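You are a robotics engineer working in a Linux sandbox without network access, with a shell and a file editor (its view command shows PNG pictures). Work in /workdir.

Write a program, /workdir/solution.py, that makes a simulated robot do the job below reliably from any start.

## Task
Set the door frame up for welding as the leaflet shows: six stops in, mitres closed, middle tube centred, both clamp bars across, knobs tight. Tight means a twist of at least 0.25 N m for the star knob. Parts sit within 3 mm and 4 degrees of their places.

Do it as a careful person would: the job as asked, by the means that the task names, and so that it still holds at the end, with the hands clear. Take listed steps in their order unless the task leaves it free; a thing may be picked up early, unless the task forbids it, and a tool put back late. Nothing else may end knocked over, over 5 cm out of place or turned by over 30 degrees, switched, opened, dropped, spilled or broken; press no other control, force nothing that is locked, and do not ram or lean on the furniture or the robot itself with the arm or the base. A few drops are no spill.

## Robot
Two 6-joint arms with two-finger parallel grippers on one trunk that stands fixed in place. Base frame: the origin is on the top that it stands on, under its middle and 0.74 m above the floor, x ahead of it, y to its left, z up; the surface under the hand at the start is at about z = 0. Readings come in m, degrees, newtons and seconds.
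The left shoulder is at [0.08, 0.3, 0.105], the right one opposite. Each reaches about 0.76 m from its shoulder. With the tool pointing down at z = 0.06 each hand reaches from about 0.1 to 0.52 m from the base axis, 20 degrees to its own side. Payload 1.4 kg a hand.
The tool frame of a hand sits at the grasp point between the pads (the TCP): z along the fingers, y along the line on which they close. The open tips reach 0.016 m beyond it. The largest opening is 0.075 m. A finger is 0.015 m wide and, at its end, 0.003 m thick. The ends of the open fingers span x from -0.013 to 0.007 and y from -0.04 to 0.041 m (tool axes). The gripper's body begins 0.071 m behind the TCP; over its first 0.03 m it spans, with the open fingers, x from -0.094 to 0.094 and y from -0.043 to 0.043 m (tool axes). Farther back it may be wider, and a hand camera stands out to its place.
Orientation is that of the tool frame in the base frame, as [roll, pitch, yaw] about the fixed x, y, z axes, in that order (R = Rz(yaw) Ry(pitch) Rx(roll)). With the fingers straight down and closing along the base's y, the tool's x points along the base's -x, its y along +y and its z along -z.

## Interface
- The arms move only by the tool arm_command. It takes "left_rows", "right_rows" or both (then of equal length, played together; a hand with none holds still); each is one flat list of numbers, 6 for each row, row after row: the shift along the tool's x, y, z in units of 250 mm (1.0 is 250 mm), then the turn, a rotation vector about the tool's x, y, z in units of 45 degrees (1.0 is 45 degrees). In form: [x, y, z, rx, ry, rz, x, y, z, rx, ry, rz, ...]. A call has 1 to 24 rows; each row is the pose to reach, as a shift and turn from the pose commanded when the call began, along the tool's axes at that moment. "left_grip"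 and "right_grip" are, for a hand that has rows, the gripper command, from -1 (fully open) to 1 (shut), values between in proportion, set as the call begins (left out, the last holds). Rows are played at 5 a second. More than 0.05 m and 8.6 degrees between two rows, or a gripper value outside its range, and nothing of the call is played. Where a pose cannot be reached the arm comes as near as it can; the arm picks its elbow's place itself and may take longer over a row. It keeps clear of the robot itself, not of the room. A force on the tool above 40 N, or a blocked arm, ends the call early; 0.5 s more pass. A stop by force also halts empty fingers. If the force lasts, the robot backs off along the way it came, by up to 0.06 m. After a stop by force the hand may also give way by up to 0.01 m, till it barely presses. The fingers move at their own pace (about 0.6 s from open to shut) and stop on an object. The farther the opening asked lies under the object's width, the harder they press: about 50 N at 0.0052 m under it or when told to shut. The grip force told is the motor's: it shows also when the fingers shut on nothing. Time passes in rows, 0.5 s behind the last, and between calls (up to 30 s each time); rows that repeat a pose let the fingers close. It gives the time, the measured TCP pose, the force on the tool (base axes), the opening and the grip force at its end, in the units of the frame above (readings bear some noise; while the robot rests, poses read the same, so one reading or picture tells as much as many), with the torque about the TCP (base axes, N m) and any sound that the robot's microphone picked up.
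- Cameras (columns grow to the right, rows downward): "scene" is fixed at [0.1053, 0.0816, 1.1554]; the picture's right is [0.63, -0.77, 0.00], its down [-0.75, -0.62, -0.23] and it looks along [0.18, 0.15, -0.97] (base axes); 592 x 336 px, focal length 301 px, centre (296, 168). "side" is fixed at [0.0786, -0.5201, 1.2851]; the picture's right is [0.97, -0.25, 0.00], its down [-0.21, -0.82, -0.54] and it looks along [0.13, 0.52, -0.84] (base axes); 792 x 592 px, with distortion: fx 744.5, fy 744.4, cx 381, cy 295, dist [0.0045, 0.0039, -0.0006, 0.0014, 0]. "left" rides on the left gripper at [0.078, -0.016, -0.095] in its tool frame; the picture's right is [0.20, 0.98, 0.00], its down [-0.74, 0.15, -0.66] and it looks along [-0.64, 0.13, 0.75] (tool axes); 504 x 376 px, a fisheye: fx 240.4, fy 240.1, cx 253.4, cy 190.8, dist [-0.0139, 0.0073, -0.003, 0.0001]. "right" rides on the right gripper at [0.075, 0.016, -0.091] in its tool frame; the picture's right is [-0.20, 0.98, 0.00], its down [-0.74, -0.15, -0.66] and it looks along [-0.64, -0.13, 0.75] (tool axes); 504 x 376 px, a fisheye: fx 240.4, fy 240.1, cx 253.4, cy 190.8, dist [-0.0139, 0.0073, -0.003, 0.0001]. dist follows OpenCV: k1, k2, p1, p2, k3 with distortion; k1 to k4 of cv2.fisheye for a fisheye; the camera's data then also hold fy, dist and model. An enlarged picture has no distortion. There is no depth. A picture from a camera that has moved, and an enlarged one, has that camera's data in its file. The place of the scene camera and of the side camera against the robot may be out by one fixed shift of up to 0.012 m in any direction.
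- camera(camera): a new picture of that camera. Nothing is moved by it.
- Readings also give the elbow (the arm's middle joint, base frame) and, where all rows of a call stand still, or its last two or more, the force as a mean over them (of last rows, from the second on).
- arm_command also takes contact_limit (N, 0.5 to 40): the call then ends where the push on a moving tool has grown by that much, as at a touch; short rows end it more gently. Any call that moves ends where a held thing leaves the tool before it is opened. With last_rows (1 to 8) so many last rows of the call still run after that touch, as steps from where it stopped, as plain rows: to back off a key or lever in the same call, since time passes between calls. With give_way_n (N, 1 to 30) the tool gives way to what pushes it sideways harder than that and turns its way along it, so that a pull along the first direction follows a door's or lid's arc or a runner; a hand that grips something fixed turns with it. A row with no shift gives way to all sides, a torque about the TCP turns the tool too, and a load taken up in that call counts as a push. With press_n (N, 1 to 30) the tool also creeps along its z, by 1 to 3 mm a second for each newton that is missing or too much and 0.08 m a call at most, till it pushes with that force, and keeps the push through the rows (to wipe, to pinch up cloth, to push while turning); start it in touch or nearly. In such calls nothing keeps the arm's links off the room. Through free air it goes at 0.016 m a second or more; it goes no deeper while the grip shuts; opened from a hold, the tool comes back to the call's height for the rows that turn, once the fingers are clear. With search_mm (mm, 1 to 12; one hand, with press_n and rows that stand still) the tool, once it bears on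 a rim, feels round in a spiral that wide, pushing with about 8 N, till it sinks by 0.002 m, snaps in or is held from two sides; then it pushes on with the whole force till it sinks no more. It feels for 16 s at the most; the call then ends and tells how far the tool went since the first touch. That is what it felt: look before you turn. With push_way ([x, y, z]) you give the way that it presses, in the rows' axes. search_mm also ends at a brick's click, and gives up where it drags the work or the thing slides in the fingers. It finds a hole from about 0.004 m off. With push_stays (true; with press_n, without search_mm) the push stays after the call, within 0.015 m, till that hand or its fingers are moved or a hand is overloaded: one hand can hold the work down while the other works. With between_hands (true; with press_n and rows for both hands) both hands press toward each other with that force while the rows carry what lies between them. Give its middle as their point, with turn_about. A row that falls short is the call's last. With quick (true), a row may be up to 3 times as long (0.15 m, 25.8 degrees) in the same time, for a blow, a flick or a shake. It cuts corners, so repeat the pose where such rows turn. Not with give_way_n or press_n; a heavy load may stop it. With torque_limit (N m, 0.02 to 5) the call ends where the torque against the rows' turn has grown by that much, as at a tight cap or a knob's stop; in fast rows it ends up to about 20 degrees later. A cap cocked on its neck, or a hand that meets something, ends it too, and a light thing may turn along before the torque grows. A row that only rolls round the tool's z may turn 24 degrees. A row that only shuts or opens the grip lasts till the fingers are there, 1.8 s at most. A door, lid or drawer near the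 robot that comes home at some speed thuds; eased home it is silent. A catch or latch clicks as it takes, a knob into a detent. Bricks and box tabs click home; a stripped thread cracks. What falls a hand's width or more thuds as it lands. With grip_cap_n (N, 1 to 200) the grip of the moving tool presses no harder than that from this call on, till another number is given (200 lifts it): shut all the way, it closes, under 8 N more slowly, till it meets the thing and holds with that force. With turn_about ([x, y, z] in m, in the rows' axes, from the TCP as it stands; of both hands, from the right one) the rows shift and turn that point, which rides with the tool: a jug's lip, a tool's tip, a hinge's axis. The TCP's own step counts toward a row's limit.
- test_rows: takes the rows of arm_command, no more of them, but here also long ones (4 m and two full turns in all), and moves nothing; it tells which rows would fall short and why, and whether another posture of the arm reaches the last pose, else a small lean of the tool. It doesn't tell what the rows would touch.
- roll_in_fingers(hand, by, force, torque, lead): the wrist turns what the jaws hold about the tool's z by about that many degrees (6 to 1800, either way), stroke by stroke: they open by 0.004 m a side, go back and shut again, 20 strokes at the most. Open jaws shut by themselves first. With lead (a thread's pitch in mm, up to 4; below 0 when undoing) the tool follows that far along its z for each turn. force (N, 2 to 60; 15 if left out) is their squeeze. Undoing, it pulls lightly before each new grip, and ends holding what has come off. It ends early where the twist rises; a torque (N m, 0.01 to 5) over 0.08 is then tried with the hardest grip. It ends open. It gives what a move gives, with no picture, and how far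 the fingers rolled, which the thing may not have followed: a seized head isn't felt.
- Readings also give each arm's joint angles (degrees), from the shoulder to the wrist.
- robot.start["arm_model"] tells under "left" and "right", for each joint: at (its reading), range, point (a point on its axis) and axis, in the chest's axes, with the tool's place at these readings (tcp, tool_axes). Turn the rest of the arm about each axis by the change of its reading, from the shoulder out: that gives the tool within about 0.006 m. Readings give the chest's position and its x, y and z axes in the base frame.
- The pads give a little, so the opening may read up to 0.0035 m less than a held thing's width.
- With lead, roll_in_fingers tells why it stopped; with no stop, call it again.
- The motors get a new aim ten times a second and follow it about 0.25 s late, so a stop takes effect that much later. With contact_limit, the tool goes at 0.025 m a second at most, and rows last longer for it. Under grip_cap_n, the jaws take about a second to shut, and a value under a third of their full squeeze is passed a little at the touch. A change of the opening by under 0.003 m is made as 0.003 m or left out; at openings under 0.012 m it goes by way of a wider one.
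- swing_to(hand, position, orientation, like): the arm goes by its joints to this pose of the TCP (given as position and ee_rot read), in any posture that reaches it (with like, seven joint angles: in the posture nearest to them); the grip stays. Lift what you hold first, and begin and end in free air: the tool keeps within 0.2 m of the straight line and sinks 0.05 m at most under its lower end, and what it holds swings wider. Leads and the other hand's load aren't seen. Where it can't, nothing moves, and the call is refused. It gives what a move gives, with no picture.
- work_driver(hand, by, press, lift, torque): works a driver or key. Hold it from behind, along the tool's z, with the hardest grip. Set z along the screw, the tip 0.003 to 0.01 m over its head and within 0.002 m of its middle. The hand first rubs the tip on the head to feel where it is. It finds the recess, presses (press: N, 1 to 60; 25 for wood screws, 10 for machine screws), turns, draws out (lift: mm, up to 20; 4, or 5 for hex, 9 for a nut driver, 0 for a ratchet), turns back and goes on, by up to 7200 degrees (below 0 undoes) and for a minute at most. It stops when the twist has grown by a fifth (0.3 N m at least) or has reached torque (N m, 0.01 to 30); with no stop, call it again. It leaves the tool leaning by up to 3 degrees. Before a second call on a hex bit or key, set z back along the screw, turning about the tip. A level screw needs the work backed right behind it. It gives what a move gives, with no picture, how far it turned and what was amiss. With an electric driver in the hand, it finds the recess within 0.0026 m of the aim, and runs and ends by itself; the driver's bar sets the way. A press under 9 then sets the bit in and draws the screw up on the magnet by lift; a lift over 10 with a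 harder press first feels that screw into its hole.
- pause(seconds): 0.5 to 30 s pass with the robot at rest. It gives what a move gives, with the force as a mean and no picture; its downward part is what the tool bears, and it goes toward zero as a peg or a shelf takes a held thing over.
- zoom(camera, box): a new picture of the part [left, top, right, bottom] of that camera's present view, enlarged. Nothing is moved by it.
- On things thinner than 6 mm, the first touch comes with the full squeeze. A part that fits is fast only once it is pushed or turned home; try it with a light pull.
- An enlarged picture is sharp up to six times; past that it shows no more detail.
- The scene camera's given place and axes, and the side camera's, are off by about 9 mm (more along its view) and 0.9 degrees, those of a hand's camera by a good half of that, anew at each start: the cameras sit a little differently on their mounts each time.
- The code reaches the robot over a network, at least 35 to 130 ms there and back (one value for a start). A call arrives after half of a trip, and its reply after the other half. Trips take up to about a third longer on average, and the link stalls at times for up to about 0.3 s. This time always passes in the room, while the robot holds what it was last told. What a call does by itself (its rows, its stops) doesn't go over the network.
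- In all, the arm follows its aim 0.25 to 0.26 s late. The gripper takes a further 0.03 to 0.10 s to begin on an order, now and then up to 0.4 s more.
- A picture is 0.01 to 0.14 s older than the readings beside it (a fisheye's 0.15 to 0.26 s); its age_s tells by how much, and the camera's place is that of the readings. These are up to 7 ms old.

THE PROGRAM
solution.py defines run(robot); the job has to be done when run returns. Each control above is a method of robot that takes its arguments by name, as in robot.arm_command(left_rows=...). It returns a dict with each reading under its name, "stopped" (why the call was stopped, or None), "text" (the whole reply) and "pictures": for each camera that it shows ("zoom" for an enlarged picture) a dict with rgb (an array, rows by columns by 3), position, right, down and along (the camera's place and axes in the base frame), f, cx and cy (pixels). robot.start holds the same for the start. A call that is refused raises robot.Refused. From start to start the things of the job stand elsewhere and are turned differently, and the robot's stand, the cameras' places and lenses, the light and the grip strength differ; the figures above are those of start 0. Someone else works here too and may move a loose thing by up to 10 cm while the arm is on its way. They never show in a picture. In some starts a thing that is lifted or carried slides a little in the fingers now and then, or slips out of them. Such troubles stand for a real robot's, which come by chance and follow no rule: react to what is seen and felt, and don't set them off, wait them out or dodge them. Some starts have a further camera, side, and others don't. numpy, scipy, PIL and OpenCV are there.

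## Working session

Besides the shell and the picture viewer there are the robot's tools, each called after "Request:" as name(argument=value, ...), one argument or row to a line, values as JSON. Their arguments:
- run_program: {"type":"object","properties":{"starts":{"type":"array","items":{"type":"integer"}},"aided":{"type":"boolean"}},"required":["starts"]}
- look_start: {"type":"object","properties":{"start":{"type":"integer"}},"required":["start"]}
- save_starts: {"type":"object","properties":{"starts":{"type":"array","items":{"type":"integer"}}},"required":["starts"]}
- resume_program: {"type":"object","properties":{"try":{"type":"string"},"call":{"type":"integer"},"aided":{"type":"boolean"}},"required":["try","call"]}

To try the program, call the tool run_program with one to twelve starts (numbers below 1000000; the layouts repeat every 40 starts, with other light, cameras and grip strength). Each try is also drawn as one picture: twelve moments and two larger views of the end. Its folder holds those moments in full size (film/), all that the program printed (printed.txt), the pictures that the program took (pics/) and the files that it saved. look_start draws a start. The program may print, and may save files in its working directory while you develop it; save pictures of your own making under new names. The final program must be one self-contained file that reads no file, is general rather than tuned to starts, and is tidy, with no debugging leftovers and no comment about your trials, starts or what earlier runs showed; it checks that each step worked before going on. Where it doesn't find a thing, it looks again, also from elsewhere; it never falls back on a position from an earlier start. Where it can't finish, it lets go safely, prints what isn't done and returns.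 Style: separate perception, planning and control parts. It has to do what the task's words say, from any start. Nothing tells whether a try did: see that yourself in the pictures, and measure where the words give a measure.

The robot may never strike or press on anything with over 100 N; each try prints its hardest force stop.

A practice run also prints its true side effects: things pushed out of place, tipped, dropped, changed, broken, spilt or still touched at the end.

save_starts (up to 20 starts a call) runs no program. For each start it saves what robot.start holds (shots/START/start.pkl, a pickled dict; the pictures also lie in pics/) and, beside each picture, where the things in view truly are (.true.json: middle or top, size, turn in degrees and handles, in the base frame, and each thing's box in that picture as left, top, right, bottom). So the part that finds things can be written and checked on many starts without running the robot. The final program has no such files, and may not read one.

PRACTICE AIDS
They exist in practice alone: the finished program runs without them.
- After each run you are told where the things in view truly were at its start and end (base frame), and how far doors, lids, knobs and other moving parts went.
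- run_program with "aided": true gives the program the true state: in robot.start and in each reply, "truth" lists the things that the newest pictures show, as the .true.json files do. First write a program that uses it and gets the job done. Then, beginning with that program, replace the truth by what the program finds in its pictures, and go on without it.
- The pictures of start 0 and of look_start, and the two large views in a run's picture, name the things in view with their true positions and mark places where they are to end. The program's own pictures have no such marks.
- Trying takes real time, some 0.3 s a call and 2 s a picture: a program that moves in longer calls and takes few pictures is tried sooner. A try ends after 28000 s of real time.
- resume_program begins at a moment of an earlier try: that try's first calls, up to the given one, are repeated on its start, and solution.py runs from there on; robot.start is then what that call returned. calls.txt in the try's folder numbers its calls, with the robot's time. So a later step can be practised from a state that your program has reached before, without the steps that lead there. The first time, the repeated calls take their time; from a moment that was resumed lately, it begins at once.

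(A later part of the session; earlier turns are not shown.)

```bash
cd /workdir && cat src/30_view.py src/31_fit.py src/32_plate.py src/34_survey.py
```

```text
# ======================================================================================
# Perception
# ======================================================================================

class View:
    """A picture with its camera. The pose's x is the picture's right, y its down, z its view."""

    def __init__(self, picture, camera=None):
        self.picture, self.rgb = picture, picture['rgb']
        axes = np.stack([picture['right'], picture['down'], picture['along']], 1)
        self.given = pose(picture['position'], Rotation.from_matrix(axes).as_matrix())
        self.camera = self.given if camera is None else camera
        self.focal = np.array([picture['f'], picture.get('fy', picture['f'])])
        self.centre = np.array([picture['cx'], picture['cy']]) - 0.5
        self.size = np.array(self.rgb.shape[1::-1])
        self.fisheye = picture['dist'] if picture.get('model') == 'fisheye' else None

    @property
    def eye(self):
        return self.camera[:3, 3]

    def tones(self):
        """Brightness and two colour differences, against the picture's usual brightness."""
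        rgb = cv2.GaussianBlur(self.rgb.astype(np.float32), (0, 0), 0.8) / (np.median(self.rgb) + 10)
        return (rgb @ np.array([[1, 3, 2], [1, -3, 2], [1, 0, -4]]) / 3).astype(np.float32)

    def _bend(self, angle):
        return np.polyval(np.r_[self.fisheye[::-1], 1], angle ** 2)

    def pixels(self, points):
        local = (points - self.eye) @ self.camera[:3, :3]
        if self.fisheye is None:
            flat = local[..., :2] / np.maximum(local[..., 2:], 1e-3)
        else:
            angle = np.arctan2(norm(local[..., :2]), local[..., 2])
            flat = unit(local[..., :2]) * (angle * self._bend(angle))[..., None]
        return self.centre + self.focal * flat

    def rays(self, pixels):
        flat = (np.asarray(pixels, float) - self.centre) / self.focal
        if self.fisheye is None:
            return unit(at_height(flat, 1)) @ self.camera[:3, :3].T
        angle = norm(flat)
        for _ in range(3):
            angle = norm(flat) / self._bend(angle)
        local = np.concatenate([unit(flat) * np.sin(angle)[..., None], np.cos(angle)[..., None]], -1)
        return local @ self.camera[:3, :3].T

    def on_level(self, pixels, z):
        """Where the pixels' rays meet the level z."""
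        rays = self.rays(pixels)
        return self.eye + rays * ((z - self.eye[2]) / np.minimum(rays[..., 2:], -1e-3))

    def shows(self, pixels, border=2):
        return ((pixels >= border) & (pixels <= self.size - 1 - border)).all(-1)

    def pixel_size(self, points):
        return norm(points - self.eye) / self.focal[0]


def sample(image, pixels):
    """Image values at pixels (rows x columns x 2)."""
    pixels = pixels.astype(np.float32)
    return cv2.remap(image, pixels[..., 0], pixels[..., 1], cv2.INTER_LINEAR, borderMode=cv2.BORDER_REPLICATE)


def robust_solve(misses, spread, scale, rounds):
    """Gauss-Newton fit of unknowns with given spreads that plays down misses over scale.

    The function misses sets the unknowns as it goes. Returns its last result.
    """
    spread = np.asarray(spread, float)
    x, left = np.zeros(len(spread)), misses(0 * spread)
    for index in range(rounds):
        if index < 4:
            J = np.stack([misses(x + step) - left for step in np.diag(spread * 1e-3)], 1) * 1e3
        weight = 1 / (1 + (left / (scale * (20 if index == 0 else 1))) ** 2)
        x = x - spread * np.linalg.solve(J.T @ (J * weight[:, None]) + np.eye(len(x)), J.T @ (weight * left) + x / spread)
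        left = misses(x)
    return left


def stitch(whole, tiles, scale):
    """One large picture from enlarged tiles of a camera's picture, evened out in brightness."""
    size = np.array(whole['rgb'].shape[1::-1]) * scale
    big = dict(whole, f=whole['f'] * scale, cx=whole['cx'] * scale, cy=whole['cy'] * scale)
    coarse = cv2.resize(whole['rgb'], tuple(size))
    big['rgb'] = coarse.copy()
    for tile in tiles:
        ratio = big['f'] / tile['f']
        move = np.array([[ratio, 0, big['cx'] - 0.5 - ratio * (tile['cx'] - 0.5)],
                         [0, ratio, big['cy'] - 0.5 - ratio * (tile['cy'] - 0.5)]])
        placed = cv2.warpAffine(tile['rgb'], move, tuple(size), borderMode=cv2.BORDER_REPLICATE)
        covered = cv2.warpAffine(np.ones(tile['rgb'].shape[:2], np.uint8), move, tuple(size), flags=cv2.INTER_NEAREST) > 0
        gain = coarse[covered].mean(0) / placed[covered].mean(0)
        big['rgb'][covered] = np.minimum(placed[covered] * gain, 255)
    return big


# ---- fitting shapes to edges

def visible_marks(body, view, others):
    """Places and directions of the body's edge marks that a view should show."""
    marks = body.shape.edges_seen_from(apply(inverse(body.pose), view.eye[None])[0])
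    points, ways = apply(body.pose, marks[:, 0]), marks[:, 1] @ body.pose[:3, :3].T
    keep = view.shows(view.pixels(points), 4)
    for other in [body, *others]:
        if keep.any() and other.may_hide(view.eye, body):
            keep[keep] = ~other.hides(view.eye, points[keep])
    return points[keep], ways[keep]


def unhidden(body, views, others):
    """The share of a body's edges in the views that other bodies leave free."""
    free, whole = (sum(len(visible_marks(body, view, some)[0]) for view in views) for some in (others, ()))
    return free / max(whole, 1)


def edges_across(view, points, ways, reach):
    """Looks for edges on lines across marks. Returns the lines' directions, and offsets and strengths along them."""
    pixels = view.pixels(points)
    along = unit(view.pixels(points + 0.1 * MM * ways) - pixels)
    across = along[:, ::-1] * [1, -1]
    offsets = np.arange(-reach - 1.0, reach + 2)
    lines = pixels[:, None] + offsets[:, None] * across[:, None]
    left, middle, right = (sample(view.tones, lines + side * along[:, None]) for side in (-1.5, 0, 1.5))
    slope = norm(np.gradient(left + middle + right, axis=1)) / 3
    before, here, after = slope[:, :-2], slope[:, 1:-1], slope[:, 2:]
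    clean = np.maximum(here - norm(right - left)[:, 1:-1] / 3, 0)
    strength = clean ** 2 / (clean ** 2 + 0.025 ** 2) * (here > before) * (here >= after) * view.shows(lines[:, 1:-1])
    exact = offsets[1:-1] + np.clip(0.5 * (before - after) / np.minimum(before + after - 2 * here, -1e-9), -0.5, 0.5)
    return across, exact, strength


def fit_body(body, views, spread, others=(), axes=np.eye(3), searches=1):
    """Moves a body until its edges lie on those in the views.

    spread holds how far it may be out (m and degrees) along and about the given axes. Without
    searches it only snaps to edges near by. Returns the pose and the share of marks that found an edge.
    """
    spread = np.r_[spread[:3], np.radians(spread[3:])]
    frame = pose(body.position, axes)
    start = inverse(frame) @ body.pose

    def placed(x):
        return frame @ small_move(x * spread) @ start

    def measure(x, wide=False):
        """Edges on lines across the marks, and how the marks shift along these lines with the unknowns."""
        moved = Body(body.shape, placed(x))
        seen = [(view, *visible_marks(moved, view, others)) for view in views]
        seen = [entry for entry in seen if len(entry[1])]
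        if sum(len(points) for _, points, _ in seen) < 12:
            raise Trouble('too little shows')
        nudged = np.array([placed(x + step) for step in 0.01 * np.eye(6)]) @ inverse(moved.pose)
        shifts = np.concatenate([view.pixels(apply(nudged, points)) - view.pixels(points) for view, points, _ in seen], 1) / 0.01
        swing = np.median(np.sqrt((shifts ** 2).sum((0, 2)) / 2))
        reach = int(np.clip(3.5 * swing, 8, 120)) if wide else 8
        across, offsets, strength = map(np.concatenate, zip(*(edges_across(*entry, reach) for entry in seen)))
        J = (shifts * across).sum(-1).T
        return J, worth_of_marks(J), offsets, strength, swing

    def refined(x):
        for blurs in ((3, 2, 1.5), (1.5, 1.2, 1, 1)):
            x, share = snap(x, blurs, *measure(x)[:4])
        return x, share

    try:
        guesses = [np.zeros(6)]
        if searches:
            guesses = best_guesses(searches, *measure(guesses[0], wide=True))
        x, share = max(map(refined, guesses), key=lambda fit: fit[1] - 0.004 * fit[0] @ fit[0])
    except Trouble:
        return body.pose, 0.0
    return placed(x), share


def worth_of_marks(J):
    """Weights that let the few marks at a long thing's ends count against the many along its sides."""
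    worth = np.ones(len(J))
    for _ in range(2):
        leverage = (J @ np.linalg.inv(J.T @ (J * worth[:, None]) + 30 * np.eye(6)) * J).sum(1)
        worth = np.clip(leverage / (leverage.mean() + 1e-12), 0.25, 4)
    return worth / worth.mean()


def best_guesses(searches, J, worth, offsets, strength, swing):
    """Random searches, narrowing in, for unlike moves that lay many marks on edges."""
    rng, reach = np.random.default_rng(0), offsets.shape[1] // 2
    few = np.searchsorted(np.cumsum(worth), (np.arange(250) + 0.5) * worth.sum() / 250)
    J, strength, found = J[few], strength[few], []
    scatters = (1.3, 0.45, 0.15, 0.05)
    nearness = []
    for scatter in scatters:
        blur = max(0.22 * scatter * swing, 1.2)
        steps = np.arange(-int(2 * blur), int(2 * blur) + 1)
        nearness.append(grey_dilation(strength, structure=-(steps[None] / (2 * blur)) ** 2))
    for _ in range(searches):
        guesses = np.zeros((1, 6))
        for count, scatter, near in zip((4000, 1500, 1000, 600), scatters, nearness):
            guesses = np.r_[guesses, guesses[rng.integers(len(guesses), size=count)] + scatter * rng.normal(size=(count, 6))]
            places = np.clip((guesses @ J.T).round().astype(int) + reach, 0, 2 * reach)
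            score = near[np.arange(len(J)), places].mean(1) - 0.004 * (guesses ** 2).sum(1)
            for earlier in found:
                score -= 0.3 * (abs((guesses - earlier) @ J.T).mean(1) < 2)
            guesses = guesses[np.argsort(-score)[:count // 60]]
        found.append(guesses[0])
    return found


def snap(x, blurs, J, worth, offsets, strength):
    """Pulls each mark to the edges near it, by least squares. Returns the unknowns and the share of marks on an edge."""
    step = np.zeros(6)
    for blur in np.repeat(blurs, 3):
        pull = strength * np.exp(-0.5 * ((offsets - (J @ step)[:, None]) / blur) ** 2)
        total = pull.sum(1)
        weight = worth * total / (total + 0.3) / (blur ** 2 * 4)
        aim = (pull * offsets).sum(1) / (total + 1e-9)
        step = np.linalg.solve(J.T @ (J * weight[:, None]) + np.eye(6), J.T @ (weight * aim) - x)
    return x + step, (worth * (strength * (abs(offsets - (J @ step)[:, None]) < 1.5)).max(1)).mean()


# ---- the plate and the rack

def dark_spots(view, z):
    """Pixels at the middles of dark round spots that have the size of a plate hole on the level z."""
    light = cv2.GaussianBlur(view.rgb.max(2).astype(np.float32), (0, 0), 0.8)
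    span = int(0.03 * view.focal[0] / max(view.eye[2] - z, 0.1)) | 1
    around = cv2.morphologyEx(light, cv2.MORPH_CLOSE, np.ones((span, span), np.uint8))
    outlines, _ = cv2.findContours((light < 0.55 * around).astype(np.uint8), cv2.RETR_LIST, cv2.CHAIN_APPROX_NONE)
    spots = []
    for outline in (o[:, 0] for o in outlines if len(o) >= 10):
        points = view.on_level(outline, z)
        middle = (points.min(0) + points.max(0)) / 2
        radius = norm(points - middle)
        if 4.5 * MM < radius.mean() < 11 * MM and radius.std() < 0.17 * radius.mean() and view.shows(outline).all():
            spots.append(view.pixels(middle))
    return np.array(spots).reshape(-1, 2)


def nearest(points, holes):
    distance = norm(points[:, None, :2] - holes[:, :2])
    return distance.argmin(1), distance.min(1)


def find_holes(points, holes):
    """The pose at which most of a pattern of holes falls on the points, or None. Its x points away from the robot."""
    gaps, best, found = points[:, None] - points, 0.6 * len(holes), None
    for i, j in np.argwhere(abs(norm(gaps) - norm(holes[1] - holes[0])) < 2.5 * MM)[:60]:
        for quarter in (0, 90):
            yaw = (heading(gaps[i, j]) + quarter + 90) % 180 - 90
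            for place in pose(points[i]) @ turn(Z, yaw) @ pose(-holes):
                score = np.maximum(1 - (nearest(apply(place, holes), points)[1] / (9 * MM)) ** 4, 0).sum()
                if score > best:
                    best, found = score, place
    return found


def find_drilled(view, shape, holes, level, others=()):
    """The plate or the rack, found by its holes and fitted by its edges; None if it does not show."""
    points = view.on_level(dark_spots(view, level), level)
    place = find_holes(points[clearance(points - MM * Z, others) > 0] if len(points) else points, holes)
    if place is None:
        return None
    place, share = fit_body(Body(shape, place), [view], [3 * MM, 3 * MM, 0, 0, 0, 1.5], others)
    return Body(shape, place) if share > 0.35 else None


def align_on_plate(views, world, shift, swing, others=(), searches=0):
    """Corrects the views' common camera by the plate's edges. Returns the correction and the share of edges found."""
    place, share = fit_body(world.plate, views, [shift] * 3 + [swing] * 3,
                            [*world.bodies(world.plate), *others], searches=searches)
    fix = world.plate.pose @ inverse(place)
    for view in views:
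        view.camera = fix @ view.camera
    return fix, share


def match_holes(view, plate):
    """Turns and shifts a hand camera that may be several degrees out until the holes it sees fit the plate."""
    spots, start, holes = dark_spots(view, PLATE_TOP), view.camera, apply(plate, HOLES)
    points = view.on_level(spots, PLATE_TOP)
    near = nearest(points, holes)[1] < 0.04
    spots, points = spots[near], points[near]
    best, found = 7, None
    for seed in np.argsort(norm(points - view.eye))[:3]:
        for hole in holes[norm(holes - points[seed]) < 0.055]:
            camera = view.camera = pose(hole - points[seed]) @ start
            for reach, tolerance in ((0.08, 0.016), (0.13, 0.012), (0.5, 0.008), (0.5, 0.004)):
                seen = view.on_level(spots, PLATE_TOP)
                index, distance = nearest(seen, holes)
                good = (distance < tolerance) & (norm(seen - hole) < reach)

                def misses(x):
                    view.camera = camera @ small_move(x)
                    return (view.pixels(holes[index[good]]) - spots[good]).ravel()

                robust_solve(misses, [0.01] * 3 + [0.06] * 3, 3, rounds=3)
                camera = view.camera
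            score = good.sum() - 20 * norm(camera[:3, 3] - start[:3, 3])
            if score > best:
                best, found = score, camera
    view.camera = start if found is None else found
    return found is not None


def calibrate(model, sightings, rest):
    """Fits an arm's joint zeros, its foot and its camera's mount to where its camera was seen to be.

    A sighting holds joint angles and the camera's pose. The TCP is taken to be nearly
    as read at the joint angles rest. Returns the usual miss, in spreads.
    """
    q, cameras = map(np.array, zip(*sightings))
    mount = model.mount

    def misses(x):
        model.zero, model.foot, model.mount = x[:6], pose(x[6:9]), mount @ small_move(x[9:])
        errors = as_step(inverse(model.tool(q) @ model.mount) @ cameras) / np.repeat([0.8 * MM, np.radians(0.2)], 3)
        return np.r_[errors.ravel(), (model.tool(rest) - tool_pose(model.hand, rest))[:3, 3] / 0.015]

    spread = [1, 0.7, 0.8, 2.5, 2, 2] + [0.015] * 3 + [3.5 * MM] * 3 + [np.radians(0.4)] * 3
    return np.median(abs(robust_solve(misses, spread, 2.5, rounds=12)))


# ---- finding things on the table

def ramp(values, start, end):
    return np.clip((values - start) / (end - start), 0, 1).astype(np.float32)


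class TableMap:
    """A view laid flat on a level just over the table, with its colours told apart against the wood's."""
    CELL, LEVEL = 2 * MM, 0.02
    LOW, HIGH = np.array([-0.1, -1.05]), np.array([0.95, 1.05])

    def __init__(self, view, table):
        self.view = view
        xs, ys = (np.arange(low, high, self.CELL) for low, high in zip(self.LOW, self.HIGH))
        self.points = at_height(lattice(xs, ys), self.LEVEL).reshape(len(xs), len(ys), 3)
        pixels = view.pixels(self.points)
        self.seen = view.shows(pixels) & (angle_between(view.eye - self.points, Z) < 65)
        tone = np.log(sample(cv2.GaussianBlur(view.rgb.astype(np.float32), (0, 0), 0.8), pixels) + 8)
        tone = tone @ np.array([[1, 0, 1 / 3], [-1, 1, 1 / 3], [0, -1, 1 / 3]], np.float32)
        self.on_table = self.inside(table) & self.seen
        usual = np.median(tone[self.on_table], 0) if self.on_table.any() else 0
        self.red, self.yellow, self.light = np.moveaxis(tone - usual, -1, 0)
        self.wood = self.seen & (abs(self.red) < 0.07) & (abs(self.yellow) < 0.1)

    def inside(self, outline):
        cells = np.clip((outline[:, :2] - self.LOW) / self.CELL, -1e4, 1e4)[:, ::-1].round().astype(np.int32)
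        return cv2.fillConvexPoly(np.zeros(self.seen.shape, np.uint8), cv2.convexHull(cells), 1) > 0

    def covered_by(self, bodies):
        """The cells that show the bodies."""
        eye, covered = self.view.eye, np.zeros_like(self.seen)
        for body in bodies:
            for solid in body.shape.solids:
                rays = apply(body.pose, solid.corners) - eye
                covered |= self.inside(eye + rays * (self.LEVEL - eye[2]) / np.minimum(rays[:, 2:], -0.02))
        return covered

    def colour(self, name, plate):
        """How much each cell has of a colour. Steel and dark things on the plate show only by their brightness."""
        if name == 'brass':
            return ramp(self.yellow, 0.08, 0.22)
        if name == 'red':
            return ramp(self.red, 0.15, 0.3)
        grey, on_plate = ramp(self.yellow, -0.08, -0.17) * ramp(self.red, 0.05, -0.03), self.covered_by([plate])
        lighter = self.light - (np.median(self.light[on_plate & self.seen]) if (on_plate & self.seen).any() else 0)
        if name == 'steel':
            return grey * np.where(on_plate, ramp(lighter, 0.05, 0.25), ramp(self.light, -0.45, -0.15))
        return grey * np.where(on_plate, ramp(lighter, -0.08, -0.25), ramp(self.light, 0.05, -0.15))

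    def colour_of(self, part, world, others):
        """How much of its kind's colour shows at a part's place, where no higher part covers it."""
        higher = [other for other in world.parts if other.position[2] > part.position[2] + 5 * MM]
        cells = self.covered_by([part]) & ~self.covered_by([*others, *higher]) & self.seen
        return np.percentile(self.colour(part.kind.colour, world.plate)[cells], 60) if cells.any() else 0

    def match(self, values, patches, yaws):
        """Correlates cell values with weighted oblongs at several yaws. Returns the best score and yaw of each cell."""
        half = int(max(abs(outline).max() for outline, _ in patches) * 1.1 / self.CELL) + 12
        scores = np.full(values.shape, -1, np.float32)
        best = np.zeros_like(scores)
        for yaw in yaws:
            kernel = np.zeros((2 * half + 1, 2 * half + 1), np.float32)
            for outline, weight in patches:
                corners = (apply(turn(Z, yaw), at_height(outline, 0))[:, 1::-1] / self.CELL + half) * 16
                patch = cv2.fillConvexPoly(0 * kernel, corners.round().astype(np.int32), 1, shift=4)
                kernel += weight * patch / patch.sum()
            score = cv2.filter2D(values, -1, kernel, borderType=cv2.BORDER_CONSTANT)
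            best, scores = np.where(score > scores, yaw, best), np.maximum(score, scores)
        return scores, best


def find_table(flat, plate):
    """The outline of the wood round the plate."""
    wood = cv2.morphologyEx(flat.wood.astype(np.uint8), cv2.MORPH_OPEN, np.ones((9, 9), np.uint8))
    _, labels = cv2.connectedComponents(wood)
    near = (norm(flat.points - plate.position) < 0.35) & (wood > 0)
    cells = np.isin(labels, np.flatnonzero(np.bincount(labels[near]) > 1000))
    points = flat.view.on_level(flat.view.pixels(flat.points[cells]), 0)
    return cv2.convexHull(points[:, :2].astype(np.float32))[:, 0].astype(float)


def find_leaflet(flat, world):
    """The leaflet, by the lower edge of its board on the wood; None if it does not show."""
    paper = np.where(flat.covered_by(world.bodies()) | ~flat.seen, 0.3, ~flat.wood).astype(np.float32)
    patches = [(oblong(5, 45, -200, 200), 1), (oblong(-30, -15, -200, 200), -0.4),
               (oblong(-15, 10, 220, 240), -0.3), (oblong(-15, 10, -240, -220), -0.3)]
    scores, yaws = flat.match(paper, [(outline * MM, weight) for outline, weight in patches], np.arange(-40, 41, 2.5))
    cell = np.unravel_index((scores * flat.on_table * (flat.points[..., 0] > 0.3)).argmax(), scores.shape)
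    leaflet = Body(LEAFLET, pose(at_height(flat.points[cell][:2], 0)) @ turn(Z, yaws[cell]))
    leaflet.pose, _ = fit_body(leaflet, [flat.view], [8 * MM, 8 * MM, 0, 0, 0, 1.5], world.bodies())
    return leaflet if scores[cell] > 0.55 else None


def identify(kind, views, point, yaw, world, others):
    """Tries each way that a part may lie at a point seen in the views. Returns the best part and its share of edges."""
    eye, level = views[0].eye, world.level_under(point)
    best, found = 0, (None, 0)
    for index, (rest, turns) in enumerate(kind.rests):
        spot = eye + (point - eye) * (level + rest[2, 3] + 6 * MM - eye[2]) / (point[2] - eye[2])
        for extra in turns:
            part = Part(kind, pose([spot[0], spot[1], level]) @ turn(Z, yaw + extra) @ rest)
            swing = 10 if len(turns) > 2 else 2.5 * (kind is not STOP)
            part.pose, share = fit_body(part, views, [4 * MM, 4 * MM, 0.5 * MM, 0, 0, swing], others)
            score = (share - 0.25) * unhidden(part, views, others) - 0.05 * bool(index)
            if score > best:
                best, found = score, (part, share)
    return found


def find_parts(flat, world, kind, count, others, enlarge):
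    """Up to count parts of a kind that are not yet in the world, the surest first.

    The function enlarge gives sharper views of some points.
    """
    free = flat.on_table & ~flat.covered_by([*others, *world.bodies(world.plate)])
    values = flat.colour(kind.colour, world.plate) * free
    x, y = kind.patch / 2 - MM
    gap, rim = (12 * MM if x > y else 5 * MM), 5 * MM
    patches = [(oblong(-x, x, -y, y), 1), (oblong(x + gap, x + gap + rim, -y, y), -0.35),
               (oblong(-x - gap - rim, -x - gap, -y, y), -0.35),
               (oblong(-x, x, y + rim, y + 2 * rim), -0.25), (oblong(-x, x, -y - 2 * rim, -y - rim), -0.25)]
    scores, yaws = flat.match(values, patches, np.arange(0, 180, 4) if x > y else (0, 45))
    found = []
    for _ in range(count + 3):
        cell = np.unravel_index(scores.argmax(), scores.shape)
        if scores[cell] < 0.25:
            break
        around = oblong(-x - 2 * y, x + 2 * y, -2 * y, 2 * y) if x > y else ring(2 * y)
        around = apply(pose(flat.points[cell]) @ turn(Z, yaws[cell]), at_height(around, 0))
        part, share = identify(kind, enlarge(around), flat.points[cell], yaws[cell], world, [*others, *world.bodies()])
        if share > 0.4:
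            found.append((share + scores[cell], part))
        scores[flat.inside(around)] = 0
    return [part for _, part in sorted(found, key=lambda entry: -entry[0])[:count]]


def find_furniture(view):
    """The world without its loose parts; corrects the view's camera by the plate. None if the plate does not show."""
    plate = find_drilled(view, PLATE, HOLES, PLATE_TOP)
    if plate is None:
        return None
    world = World(plate.pose)
    align_on_plate([view], world, 0.01, 0.6, searches=1)
    world.rack = find_drilled(view, RACK, RACK_HOLES, RACK_TOP, [world.plate])
    world.table = find_table(TableMap(view, world.table), world.plate)
    world.leaflet = find_leaflet(TableMap(view, world.table), world)
    world.wall = Body(WALL, pose(world.table[:, 0].max() * X))
    return world


def check_seats(views, flat, world, others):
    """Measures how the parts sit in their seats, forgets those that are gone and notes those that have come."""
    align_on_plate(views, world, 1 * MM, 0.05, others)
    for kind, seats in STEPS:
        known = {part.seat: part for part in world.of_kind(kind)}
        spread = {STOP: [MM, MM, 0, 0, 0, 0], KNOB: [MM, MM, 3 * MM, 0, 0, 15]}.get(kind, [2 * MM, 2 * MM, 0, 0, 0, 1.5])
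        for name in seats:
            if name not in known and len(world.of_kind(kind)) == len(seats):
                continue
            seat = world.seat_pose(kind, name)
            part = known.get(name) or Part(kind, seat)
            around = [*others, *world.bodies(part)]
            place, share = fit_body(part, views, spread, around, seat[:3, :3])
            colour = flat.colour_of(Part(kind, place), world, others)
            if name not in known and share > 0.5 and colour > 0.5:
                part.seat = name
                world.parts.append(part)
            elif name in known and share + colour < 0.75 and unhidden(part, views, around) > 0.3:
                world.parts.remove(part)
            if share > 0.4:
                part.pose = place if kind is not STOP else seat


def update_parts(view, world, others, enlarge):
    """Forgets the parts that are no longer where they were, and looks for all that are missing."""
    for part in world.loose():
        around = [*others, *world.bodies(part)]
        if unhidden(part, [view], around) > 0.5:
            part.pose, share = fit_body(part, [view], [1.5 * MM, 1.5 * MM, 0, 0, 0, 1.5], around)
            if share < 0.42:
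                world.parts.remove(part)
    flat = TableMap(view, world.table)
    if world.settings or world.failures:
        frame = apply(world.plate.pose, at_height(oblong(-0.088, 0.088, -0.138, 0.138), 0.015))
        check_seats(enlarge(frame), flat, world, others)
    for kind, seats in STEPS:
        missing = len(seats) - len(world.of_kind(kind))
        if missing > 0:
            world.parts += [part for part in find_parts(flat, world, kind, missing, others, enlarge)
                            if sum(norm(part.position - place) < 0.01 for place in world.empty_places) < 2]
```

```bash
cd /workdir && cat src/40_plan.py
```

```text
# ======================================================================================
# Planning
# ======================================================================================

HOVER = 0.045           # a hand looks from this far over its work, and comes and goes straight up and down
LINK_RADIUS = 0.045
RELAY_COST = 4          # of putting a part down on the way, against a cost of 1 for an awkward grasp


class NoWay(Trouble):
    """An arm cannot get to a posture."""


def obstacles(world, models, hand, without=None):
    """What one arm has to keep clear of while the other is parked."""
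    return [*world.bodies(without), *(model.trunk(None if name == hand else PARKED) for name, model in models.items())]


def room_for(points, bodies, limit=0.02):
    return np.minimum(clearance(points, bodies, limit), points[..., 2])


def hand_margin(points):
    """The room that points of the hand need: little at the fingertips, more farther up."""
    return np.interp(points[:, 2], [-0.07, 0.005], [4 * MM, 1.2 * MM])


def straight(model, start, end, step):
    """Joint angles that take the tool from one pose to another in steps of a given length."""
    move = as_step(inverse(start) @ end)
    count = int(max(norm(move[:3]), 0.1 * norm(move[3:])) / step) + 1
    path = model.solve(np.array([start @ small_move(move * (i + 1) / count) for i in range(count)]))
    if not np.isfinite(path).all():
        raise Trouble('a place is out of reach')
    return path


# ---- ways through the air

def path_room(model, path, points, bodies):
    """The least room that the arm and points riding with its tool have along a path, at each of its samples."""
    samples = [path[:1]]
    for start, end in zip(path, path[1:]):
        count = int(abs((end - start) * [1, 1, 1, 0.6, 0.6, 0.4]).max() / 2) + 1
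        samples.append(np.linspace(start, end, count + 1)[1:])
    q = np.concatenate(samples)
    links = clearance(model.links(q), bodies, 0.02 + LINK_RADIUS) - LINK_RADIUS
    return np.minimum(room_for(apply(model.tool(q), points), bodies).min(1), links.min(1))


def ways_between(model, start, goal):
    """Paths between two postures: first low ones, then with the arm raised and drawn in, then roundabout ones."""
    def way_out(q, lift, tuck):
        lifted = model.solve(raised(model.tool(q), lift))
        lifted = lifted if joint_room(lifted) > 0 else q
        return [q, lifted, lifted + tuck * (PARKED - lifted) * [0, 1, 1, 1, 1, 0]]

    for lift, tuck in ((0, 0), (0.025, 0), (0.05, 0), (0, 0.3), (0.05, 0.3), (0, 0.6), (0.05, 0.6), (0, 1), (0.08, 1)):
        yield np.array(way_out(start, lift, tuck) + way_out(goal, lift, tuck)[::-1])
    rng = np.random.default_rng(0)
    for _ in range(150):
        first, last = way_out(start, 0.03, 0)[:2], way_out(goal, 0.03, 0)[1::-1]
        via = first[1] + rng.uniform(size=6) * (last[0] - first[1]) + rng.normal(size=6) * [15, 12, 15, 12, 15, 20]
        if joint_room(via) > 2:
            yield np.array([*first, via, *last])


def plan_path(model, start, goal, points, bodies):
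    """The first way between two postures that keeps well clear, or else the roomiest."""
    best, found = 2 * MM, None
    for path in ways_between(model, start, goal):
        room = path_room(model, path, points, bodies)
        if room.min() >= min(0.018, room[0] - MM, room[-1] - MM) and (room[4:-4] > 0.01).all():
            return path[1:]
        if room[2:].min() > best:
            best, found = room[2:].min(), path[1:]
    if found is None:
        raise NoWay('no free way for the arm')
    return found


def calibration_postures(model, world, bodies, seed, count=10):
    """Postures, as unlike each other as can be, from which the hand's camera sees the plate."""
    q = np.random.default_rng(seed).uniform([-40, 0, 40, 35, 62, -100], [70, 55, 110, 84, 118, 100], (6000, 6))
    tools = model.tool(q)
    cameras = tools @ model.mount @ turn(X, 15)
    aims = world.plate.position - cameras[:, :3, 3]
    good = ((abs(tools[:, 2, 3] - 0.16) < 0.04) & (abs(tools[:, 0, 3] - 0.33) < 0.13)
            & (angle_between(tools[:, :3, 2], -Z) < 35) & (angle_between(aims, cameras[:, :3, 2]) < 24))
    good[good] = room_for(apply(tools[good], hand_shape(model.hand, 75).corners), bodies, 0.04).min(1) > 0.035
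    q = q[good & (norm(aims) <= max(0.27, np.sort(norm(aims[good]))[:26].max()))]
    chosen = [0]
    for _ in range(count - 1):
        chosen.append(norm((q[:, None] - q[chosen]) / [1, 1, 1, 1, 0.7, 2]).min(1).argmax())
    return sorted(q[chosen], key=lambda posture: posture[5])


# ---- grasps, and ways of a part to its seat

def failure_cost(failures, hand, tools):
    """What tool poses cost for being like those that came to nothing."""
    def alike(failed):
        return (norm(tools[..., :3, 3] - failed[:3, 3]) < 0.02) & ((tools * failed)[..., :3, :3].sum((-1, -2)) > 2.8)

    return 1.5 * sum(alike(failed) for name, failed in failures if name == hand)


class Hold:
    """How one hand holds a part that lies at a pose: the tool in the part's frame, and how far to open."""

    def __init__(self, site, hand, at, grasp, width, opening):
        self.site, self.hand, self.at, self.grasp, self.width, self.opening = site, hand, at, grasp, width, opening

    @property
    def tool(self):
        return self.at @ self.grasp


class Site:
    """A pose of a part with the cost of each hand, twin and grasp there.

    Costs are first rough, and are made exact only for the holds that a plan wants.
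    """
    GAPS = ((16 * MM, 0), (11 * MM, 0.3), (7 * MM, 0.9))     # the jaws' spare opening and its cost

    def __init__(self, world, models, kind, at, part=None, seat=None):
        self.models, self.kind, self.part, self.seat, self.failures = models, kind, part, seat, world.failures
        self.poses, self.holds = at @ kind.twins, {}
        self.bodies = {hand: obstacles(world, models, hand, part) for hand in HANDS}
        self.costs = np.array([self._rough_costs(hand) for hand in HANDS])

    def _tools(self, spin):
        return self.poses[:, None] @ turn(Z, -spin) @ self.kind.grasps

    def _rough_costs(self, hand):
        stroke, tools = self.kind.stroke if self.seat else 0, self._tools(0)
        lean = angle_between(tools[..., :3, 2], -Z)
        corners = hand_shape(hand, round(self.kind.widths.min() / MM) + 7).corners
        good = lean < (21 if stroke else 62)
        good[good] = (tools[good][:, 2, :3] @ corners.T + tools[good][:, 2, 3:] > hand_margin(corners)).all(1)
        room = np.full(lean.shape, 90.0)
        for height, spin in [(0, 0), (HOVER, 0)] + [(0, spin) for spin in range(stroke, 0, -32)]:
            q = self.models[hand].solve(raised(self._tools(spin)[good], height))
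            room[good] = np.minimum(room[good], joint_room(q, 6 if height else 14))
            good &= room > 2.5
        if good.any() and (self.part or self.seat):
            good[good] = (clearance(apply(tools[good], corners), self.bodies[hand], 5 * MM) > hand_margin(corners)).all(1)
        costs = (lean / (25 if self.seat else 35)) ** 2 + np.maximum(1 - room / 12, 0) ** 2
        return np.where(good, costs + failure_cost(self.failures, hand, tools), np.inf)

    def best_hold(self, side, grasp):
        """The cheapest hold with a hand and grasp, or None if looking closer has changed its cost."""
        key = side, self.costs[side, :, grasp].argmin(), grasp
        if key not in self.holds:
            self.holds[key], extra = self._look_closer(list(HANDS)[side], self.poses[key[1]], grasp)
            self.costs[key] += extra
            if extra:
                return None
        return self.holds[key]

    def _look_closer(self, hand, at, index):
        grasp, width, model = self.kind.grasps[index], self.kind.widths[index], self.models[hand]
        tools = raised(at @ grasp, np.array([0, 0.012, 0.025, HOVER]))
        if clearance(model.links(model.solve(tools)), self.bodies[hand], 0.06).min() > LINK_RADIUS:
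            for gap, cost in self.GAPS:
                skin = hand_shape(hand, round((width + gap) / MM)).skin
                spare = (room_for(apply(tools, skin), self.bodies[hand], 8 * MM) - hand_margin(skin)).min()
                if spare > 0 and Body(self.kind.shape, at).distance(apply(tools[0], skin), 3 * MM).min() > 2 * MM:
                    return Hold(self, hand, at, grasp, width, width + gap), cost + max(0.6 - spare / (4 * MM), 0)
        return None, np.inf


def free_poses(world, models, kind, part, rests):
    """Poses on bare table where a part may be put down: the roomiest in each patch of the table."""
    spots = at_height(lattice(np.arange(0.12, 0.52, 0.02), np.arange(-0.7, 0.71, 0.02)), 0)
    spots = spots[[world.room_on_table(spot) > kind.shape.reach + 0.05 for spot in spots]]
    spots = spots[norm(spots - POLE.position) > 0.17]
    bodies = [*world.bodies(part), *(model.trunk() for model in models.values())]
    line = np.linspace(-X, X, 9) * (kind.patch[0] - kind.patch[1]) / 2 + 4 * MM * Z
    patches = np.unique((spots[:, :2] / [0.13, 0.17]).round(), axis=0, return_inverse=True)[1].ravel()
    found = []
    for rest in rests:
        upright = rest[2, 2] > 0.9
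        for yaw in np.arange(0, 360 / len(kind.twins) if upright else 360, 30):
            places = pose(spots) @ turn(Z, yaw)
            room = clearance(apply(places, line), bodies, 0.07).min(1) - kind.patch[1] / 2
            for patch in np.unique(patches[room > 0.025]):
                found.append(places[np.argmax(room * (patches == patch))] @ rest)
    return found


def cheapest_move(kind, starts, goals, relays):
    """The first move of the cheapest way from a start to a goal, with up to three stops on the table.

    Returns the holds for picking up and for putting down, or None.
    """
    ends, sites = [*goals, *relays], [*goals, *relays, *starts]
    costs = np.array([site.costs.min(1) for site in sites]) + kind.costs / 2
    for _ in range(1500):
        onward = np.r_[np.zeros(len(goals)), np.full(len(relays), np.inf)]
        for _ in range(4):
            putting = costs[:len(ends)] + onward[:, None, None]
            total = (costs + putting.min(0)).reshape(len(sites), -1)
            onward[len(goals):] = total[len(goals):len(ends)].min(1) + RELAY_COST
        here = len(ends) + total[len(ends):].min(1).argmin()
        if total[here].min() == np.inf:
            return None
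        holds = []
        while here >= len(goals) and len(holds) < 8:
            side, grasp = divmod(total[here].argmin(), len(kind.grasps))
            there = putting[:, side, grasp].argmin()
            for index in (here, there):
                holds.append(sites[index].best_hold(side, grasp))
                costs[index] = sites[index].costs.min(1) + kind.costs / 2
            here = there
        if all(holds):
            return holds[:2], total[len(ends):].min()
    return None


def plan_move(world, models, parts, seats):
    """The next move that brings one of some parts of a kind to, or nearer to, one of the seats."""
    kind = parts[0].kind
    starts = [Site(world, models, kind, part.pose, part=part) for part in parts]
    own = parts[0] if len(parts) == 1 else None
    goals = [Site(world, models, kind, world.plate.pose @ at, own, name) for name, at in seats.items()]
    found = cheapest_move(kind, starts, goals, [])
    if found is None or found[1] > RELAY_COST + 1:
        rests = [rest for rest, _ in kind.rests[:1 + (found is None)]]
        relays = [Site(world, models, kind, at) for at in free_poses(world, models, kind, own, rests)]
        found = cheapest_move(kind, starts, goals, relays) or found
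    return found and found[0]


def plan_clearing(world, models, part):
    """A move that takes a part to bare table."""
    kind = part.kind
    rests = [rest for rest, _ in kind.rests]
    goals = [Site(world, models, kind, at) for at in free_poses(world, models, kind, None, rests)]
    found = goals and cheapest_move(kind, [Site(world, models, kind, part.pose, part=part)], goals, [])
    return found and found[0]


# ---- raking parts that no hand can grasp where they lie

Rake = collections.namedtuple('Rake', 'hand part start end')


def rake_tool(part, face, lean, roll):
    """The pose of shut fingers that lean over a part from behind, their tips just over the ground."""
    tilt = turn(Y, lean) @ turn(Z, roll) @ TOOL_DOWN
    frame = pose(at_height(part.position[:2], part.corners[:, 2].min())) @ turn(Z, face)
    points, corners = apply(tilt, finger_shape(0).skin), apply(inverse(frame), part.corners)
    up = 3 * MM - points[:, 2].min()
    front = points[points[:, 2] + up < corners[:, 2].max() + 3 * MM, 0].max()
    return frame @ pose([corners[:, 0].min() - 7 * MM - front, 0, up]) @ tilt


def plan_rake(world, models, parts):
    """The rake that leaves one of some parts where it is best to grasp, or else nearest to an arm."""
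    feet, outcomes = np.array([arm_foot(hand) for hand in HANDS]), []
    for part in parts:
        kind, others = part.kind, world.bodies(part)
        if kind.patch[0] > kind.patch[1]:
            ways = lattice(heading(part.pose[:3, 0]) + np.array([-90, 90]), (-25, 0, 25))
        else:
            ways = lattice(range(0, 360, 30), [0])
        for (face, aside), length in itertools.product(ways, (0.03, 0.06, 0.09)):
            way = turn(Z, face + aside)[:3, 0]
            sweep = pose(np.linspace(0.01 * way, length * way, 8) + 2 * MM * Z) @ part.pose
            points = apply(sweep, part.shape.skin)
            if clearance(points, others).min() > 1.5 * MM and world.room_on_table(sweep[-1, :3, 3]) > kind.shape.reach:
                cost = Site(world, models, kind, pose(length * way) @ part.pose, part=part).costs.min()
                cost = min(cost, 20 * norm(feet - sweep[-1, :3, 3]).min()) + abs(aside) / 50
                outcomes.append((cost + max(1 - clearance(points[-1], others).min() / 0.02, 0), part, face, way, length))
    for _, part, face, way, length in sorted(outcomes, key=lambda outcome: outcome[0]):
        for lean, hand, roll in itertools.product((10, 20, 28, 35, 42), HANDS, (-90, 90)):
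            model, bodies = models[hand], obstacles(world, models, hand, part)
            start = rake_tool(part, face, lean, roll)
            tools = pose(np.linspace(0 * way, (length + 0.01) * way, 5)) @ start
            tools = np.r_[tools, raised(tools[[0, -1]], HOVER)]
            q, skin = model.solve(tools), hand_shape(hand, 0).skin
            if (joint_room(q).min() > 4 and failure_cost(world.failures, hand, start) < 3
                    and (room_for(apply(tools, skin), bodies) > hand_margin(skin)).all()
                    and clearance(model.links(q), bodies, 0.06).min() > LINK_RADIUS):
                return Rake(hand, part, start, tools[4])
    return None


# ---- the next thing to do

def wants_work(world, part, current):
    """Whether a seated part needs a hand again; one of an earlier step only if it is nearly out of bounds."""
    if part.kind is KNOB:
        return part.seat not in world.tight
    settings = world.settings[part.kind, part.seat]
    leeway = part.kind.leeway + 0.4 * MM * max(settings - 2, 0) if part.kind is current else np.inf
    return settings < 10 and world.misfit(part) > min(leeway, 2.4 * MM)


def plan_next(world, models):
    """The next move or rake; a kind of which a part has to be found first; or None if nothing more can be done."""
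    begun = [kind for kind, _ in STEPS if any(part.seat for part in world.of_kind(kind))]
    for kind, seats in STEPS:
        for part in world.of_kind(kind):
            if part.seat and (kind is KNOB or not world.tight) and wants_work(world, part, begun[-1]):
                move = plan_move(world, models, [part], {part.seat: seats[part.seat]})
                if move:
                    return move
        seats, loose = world.open_seats(kind), world.loose(kind)
        if not seats:
            continue
        if not loose:
            return kind
        for part in world.loose():
            if world.level_under(part.position) == world.plate.position[2]:
                move = plan_move(world, models, [part], seats) if part.kind is kind else plan_clearing(world, models, part)
                if move:
                    return move
        action = plan_move(world, models, loose, seats) or plan_rake(world, models, loose)
        for part in world.loose():
            if not action and part not in loose and clearance(part.corners, loose, 0.08).min() < 0.08:
                action = plan_clearing(world, models, part)
        return action
    return None
```

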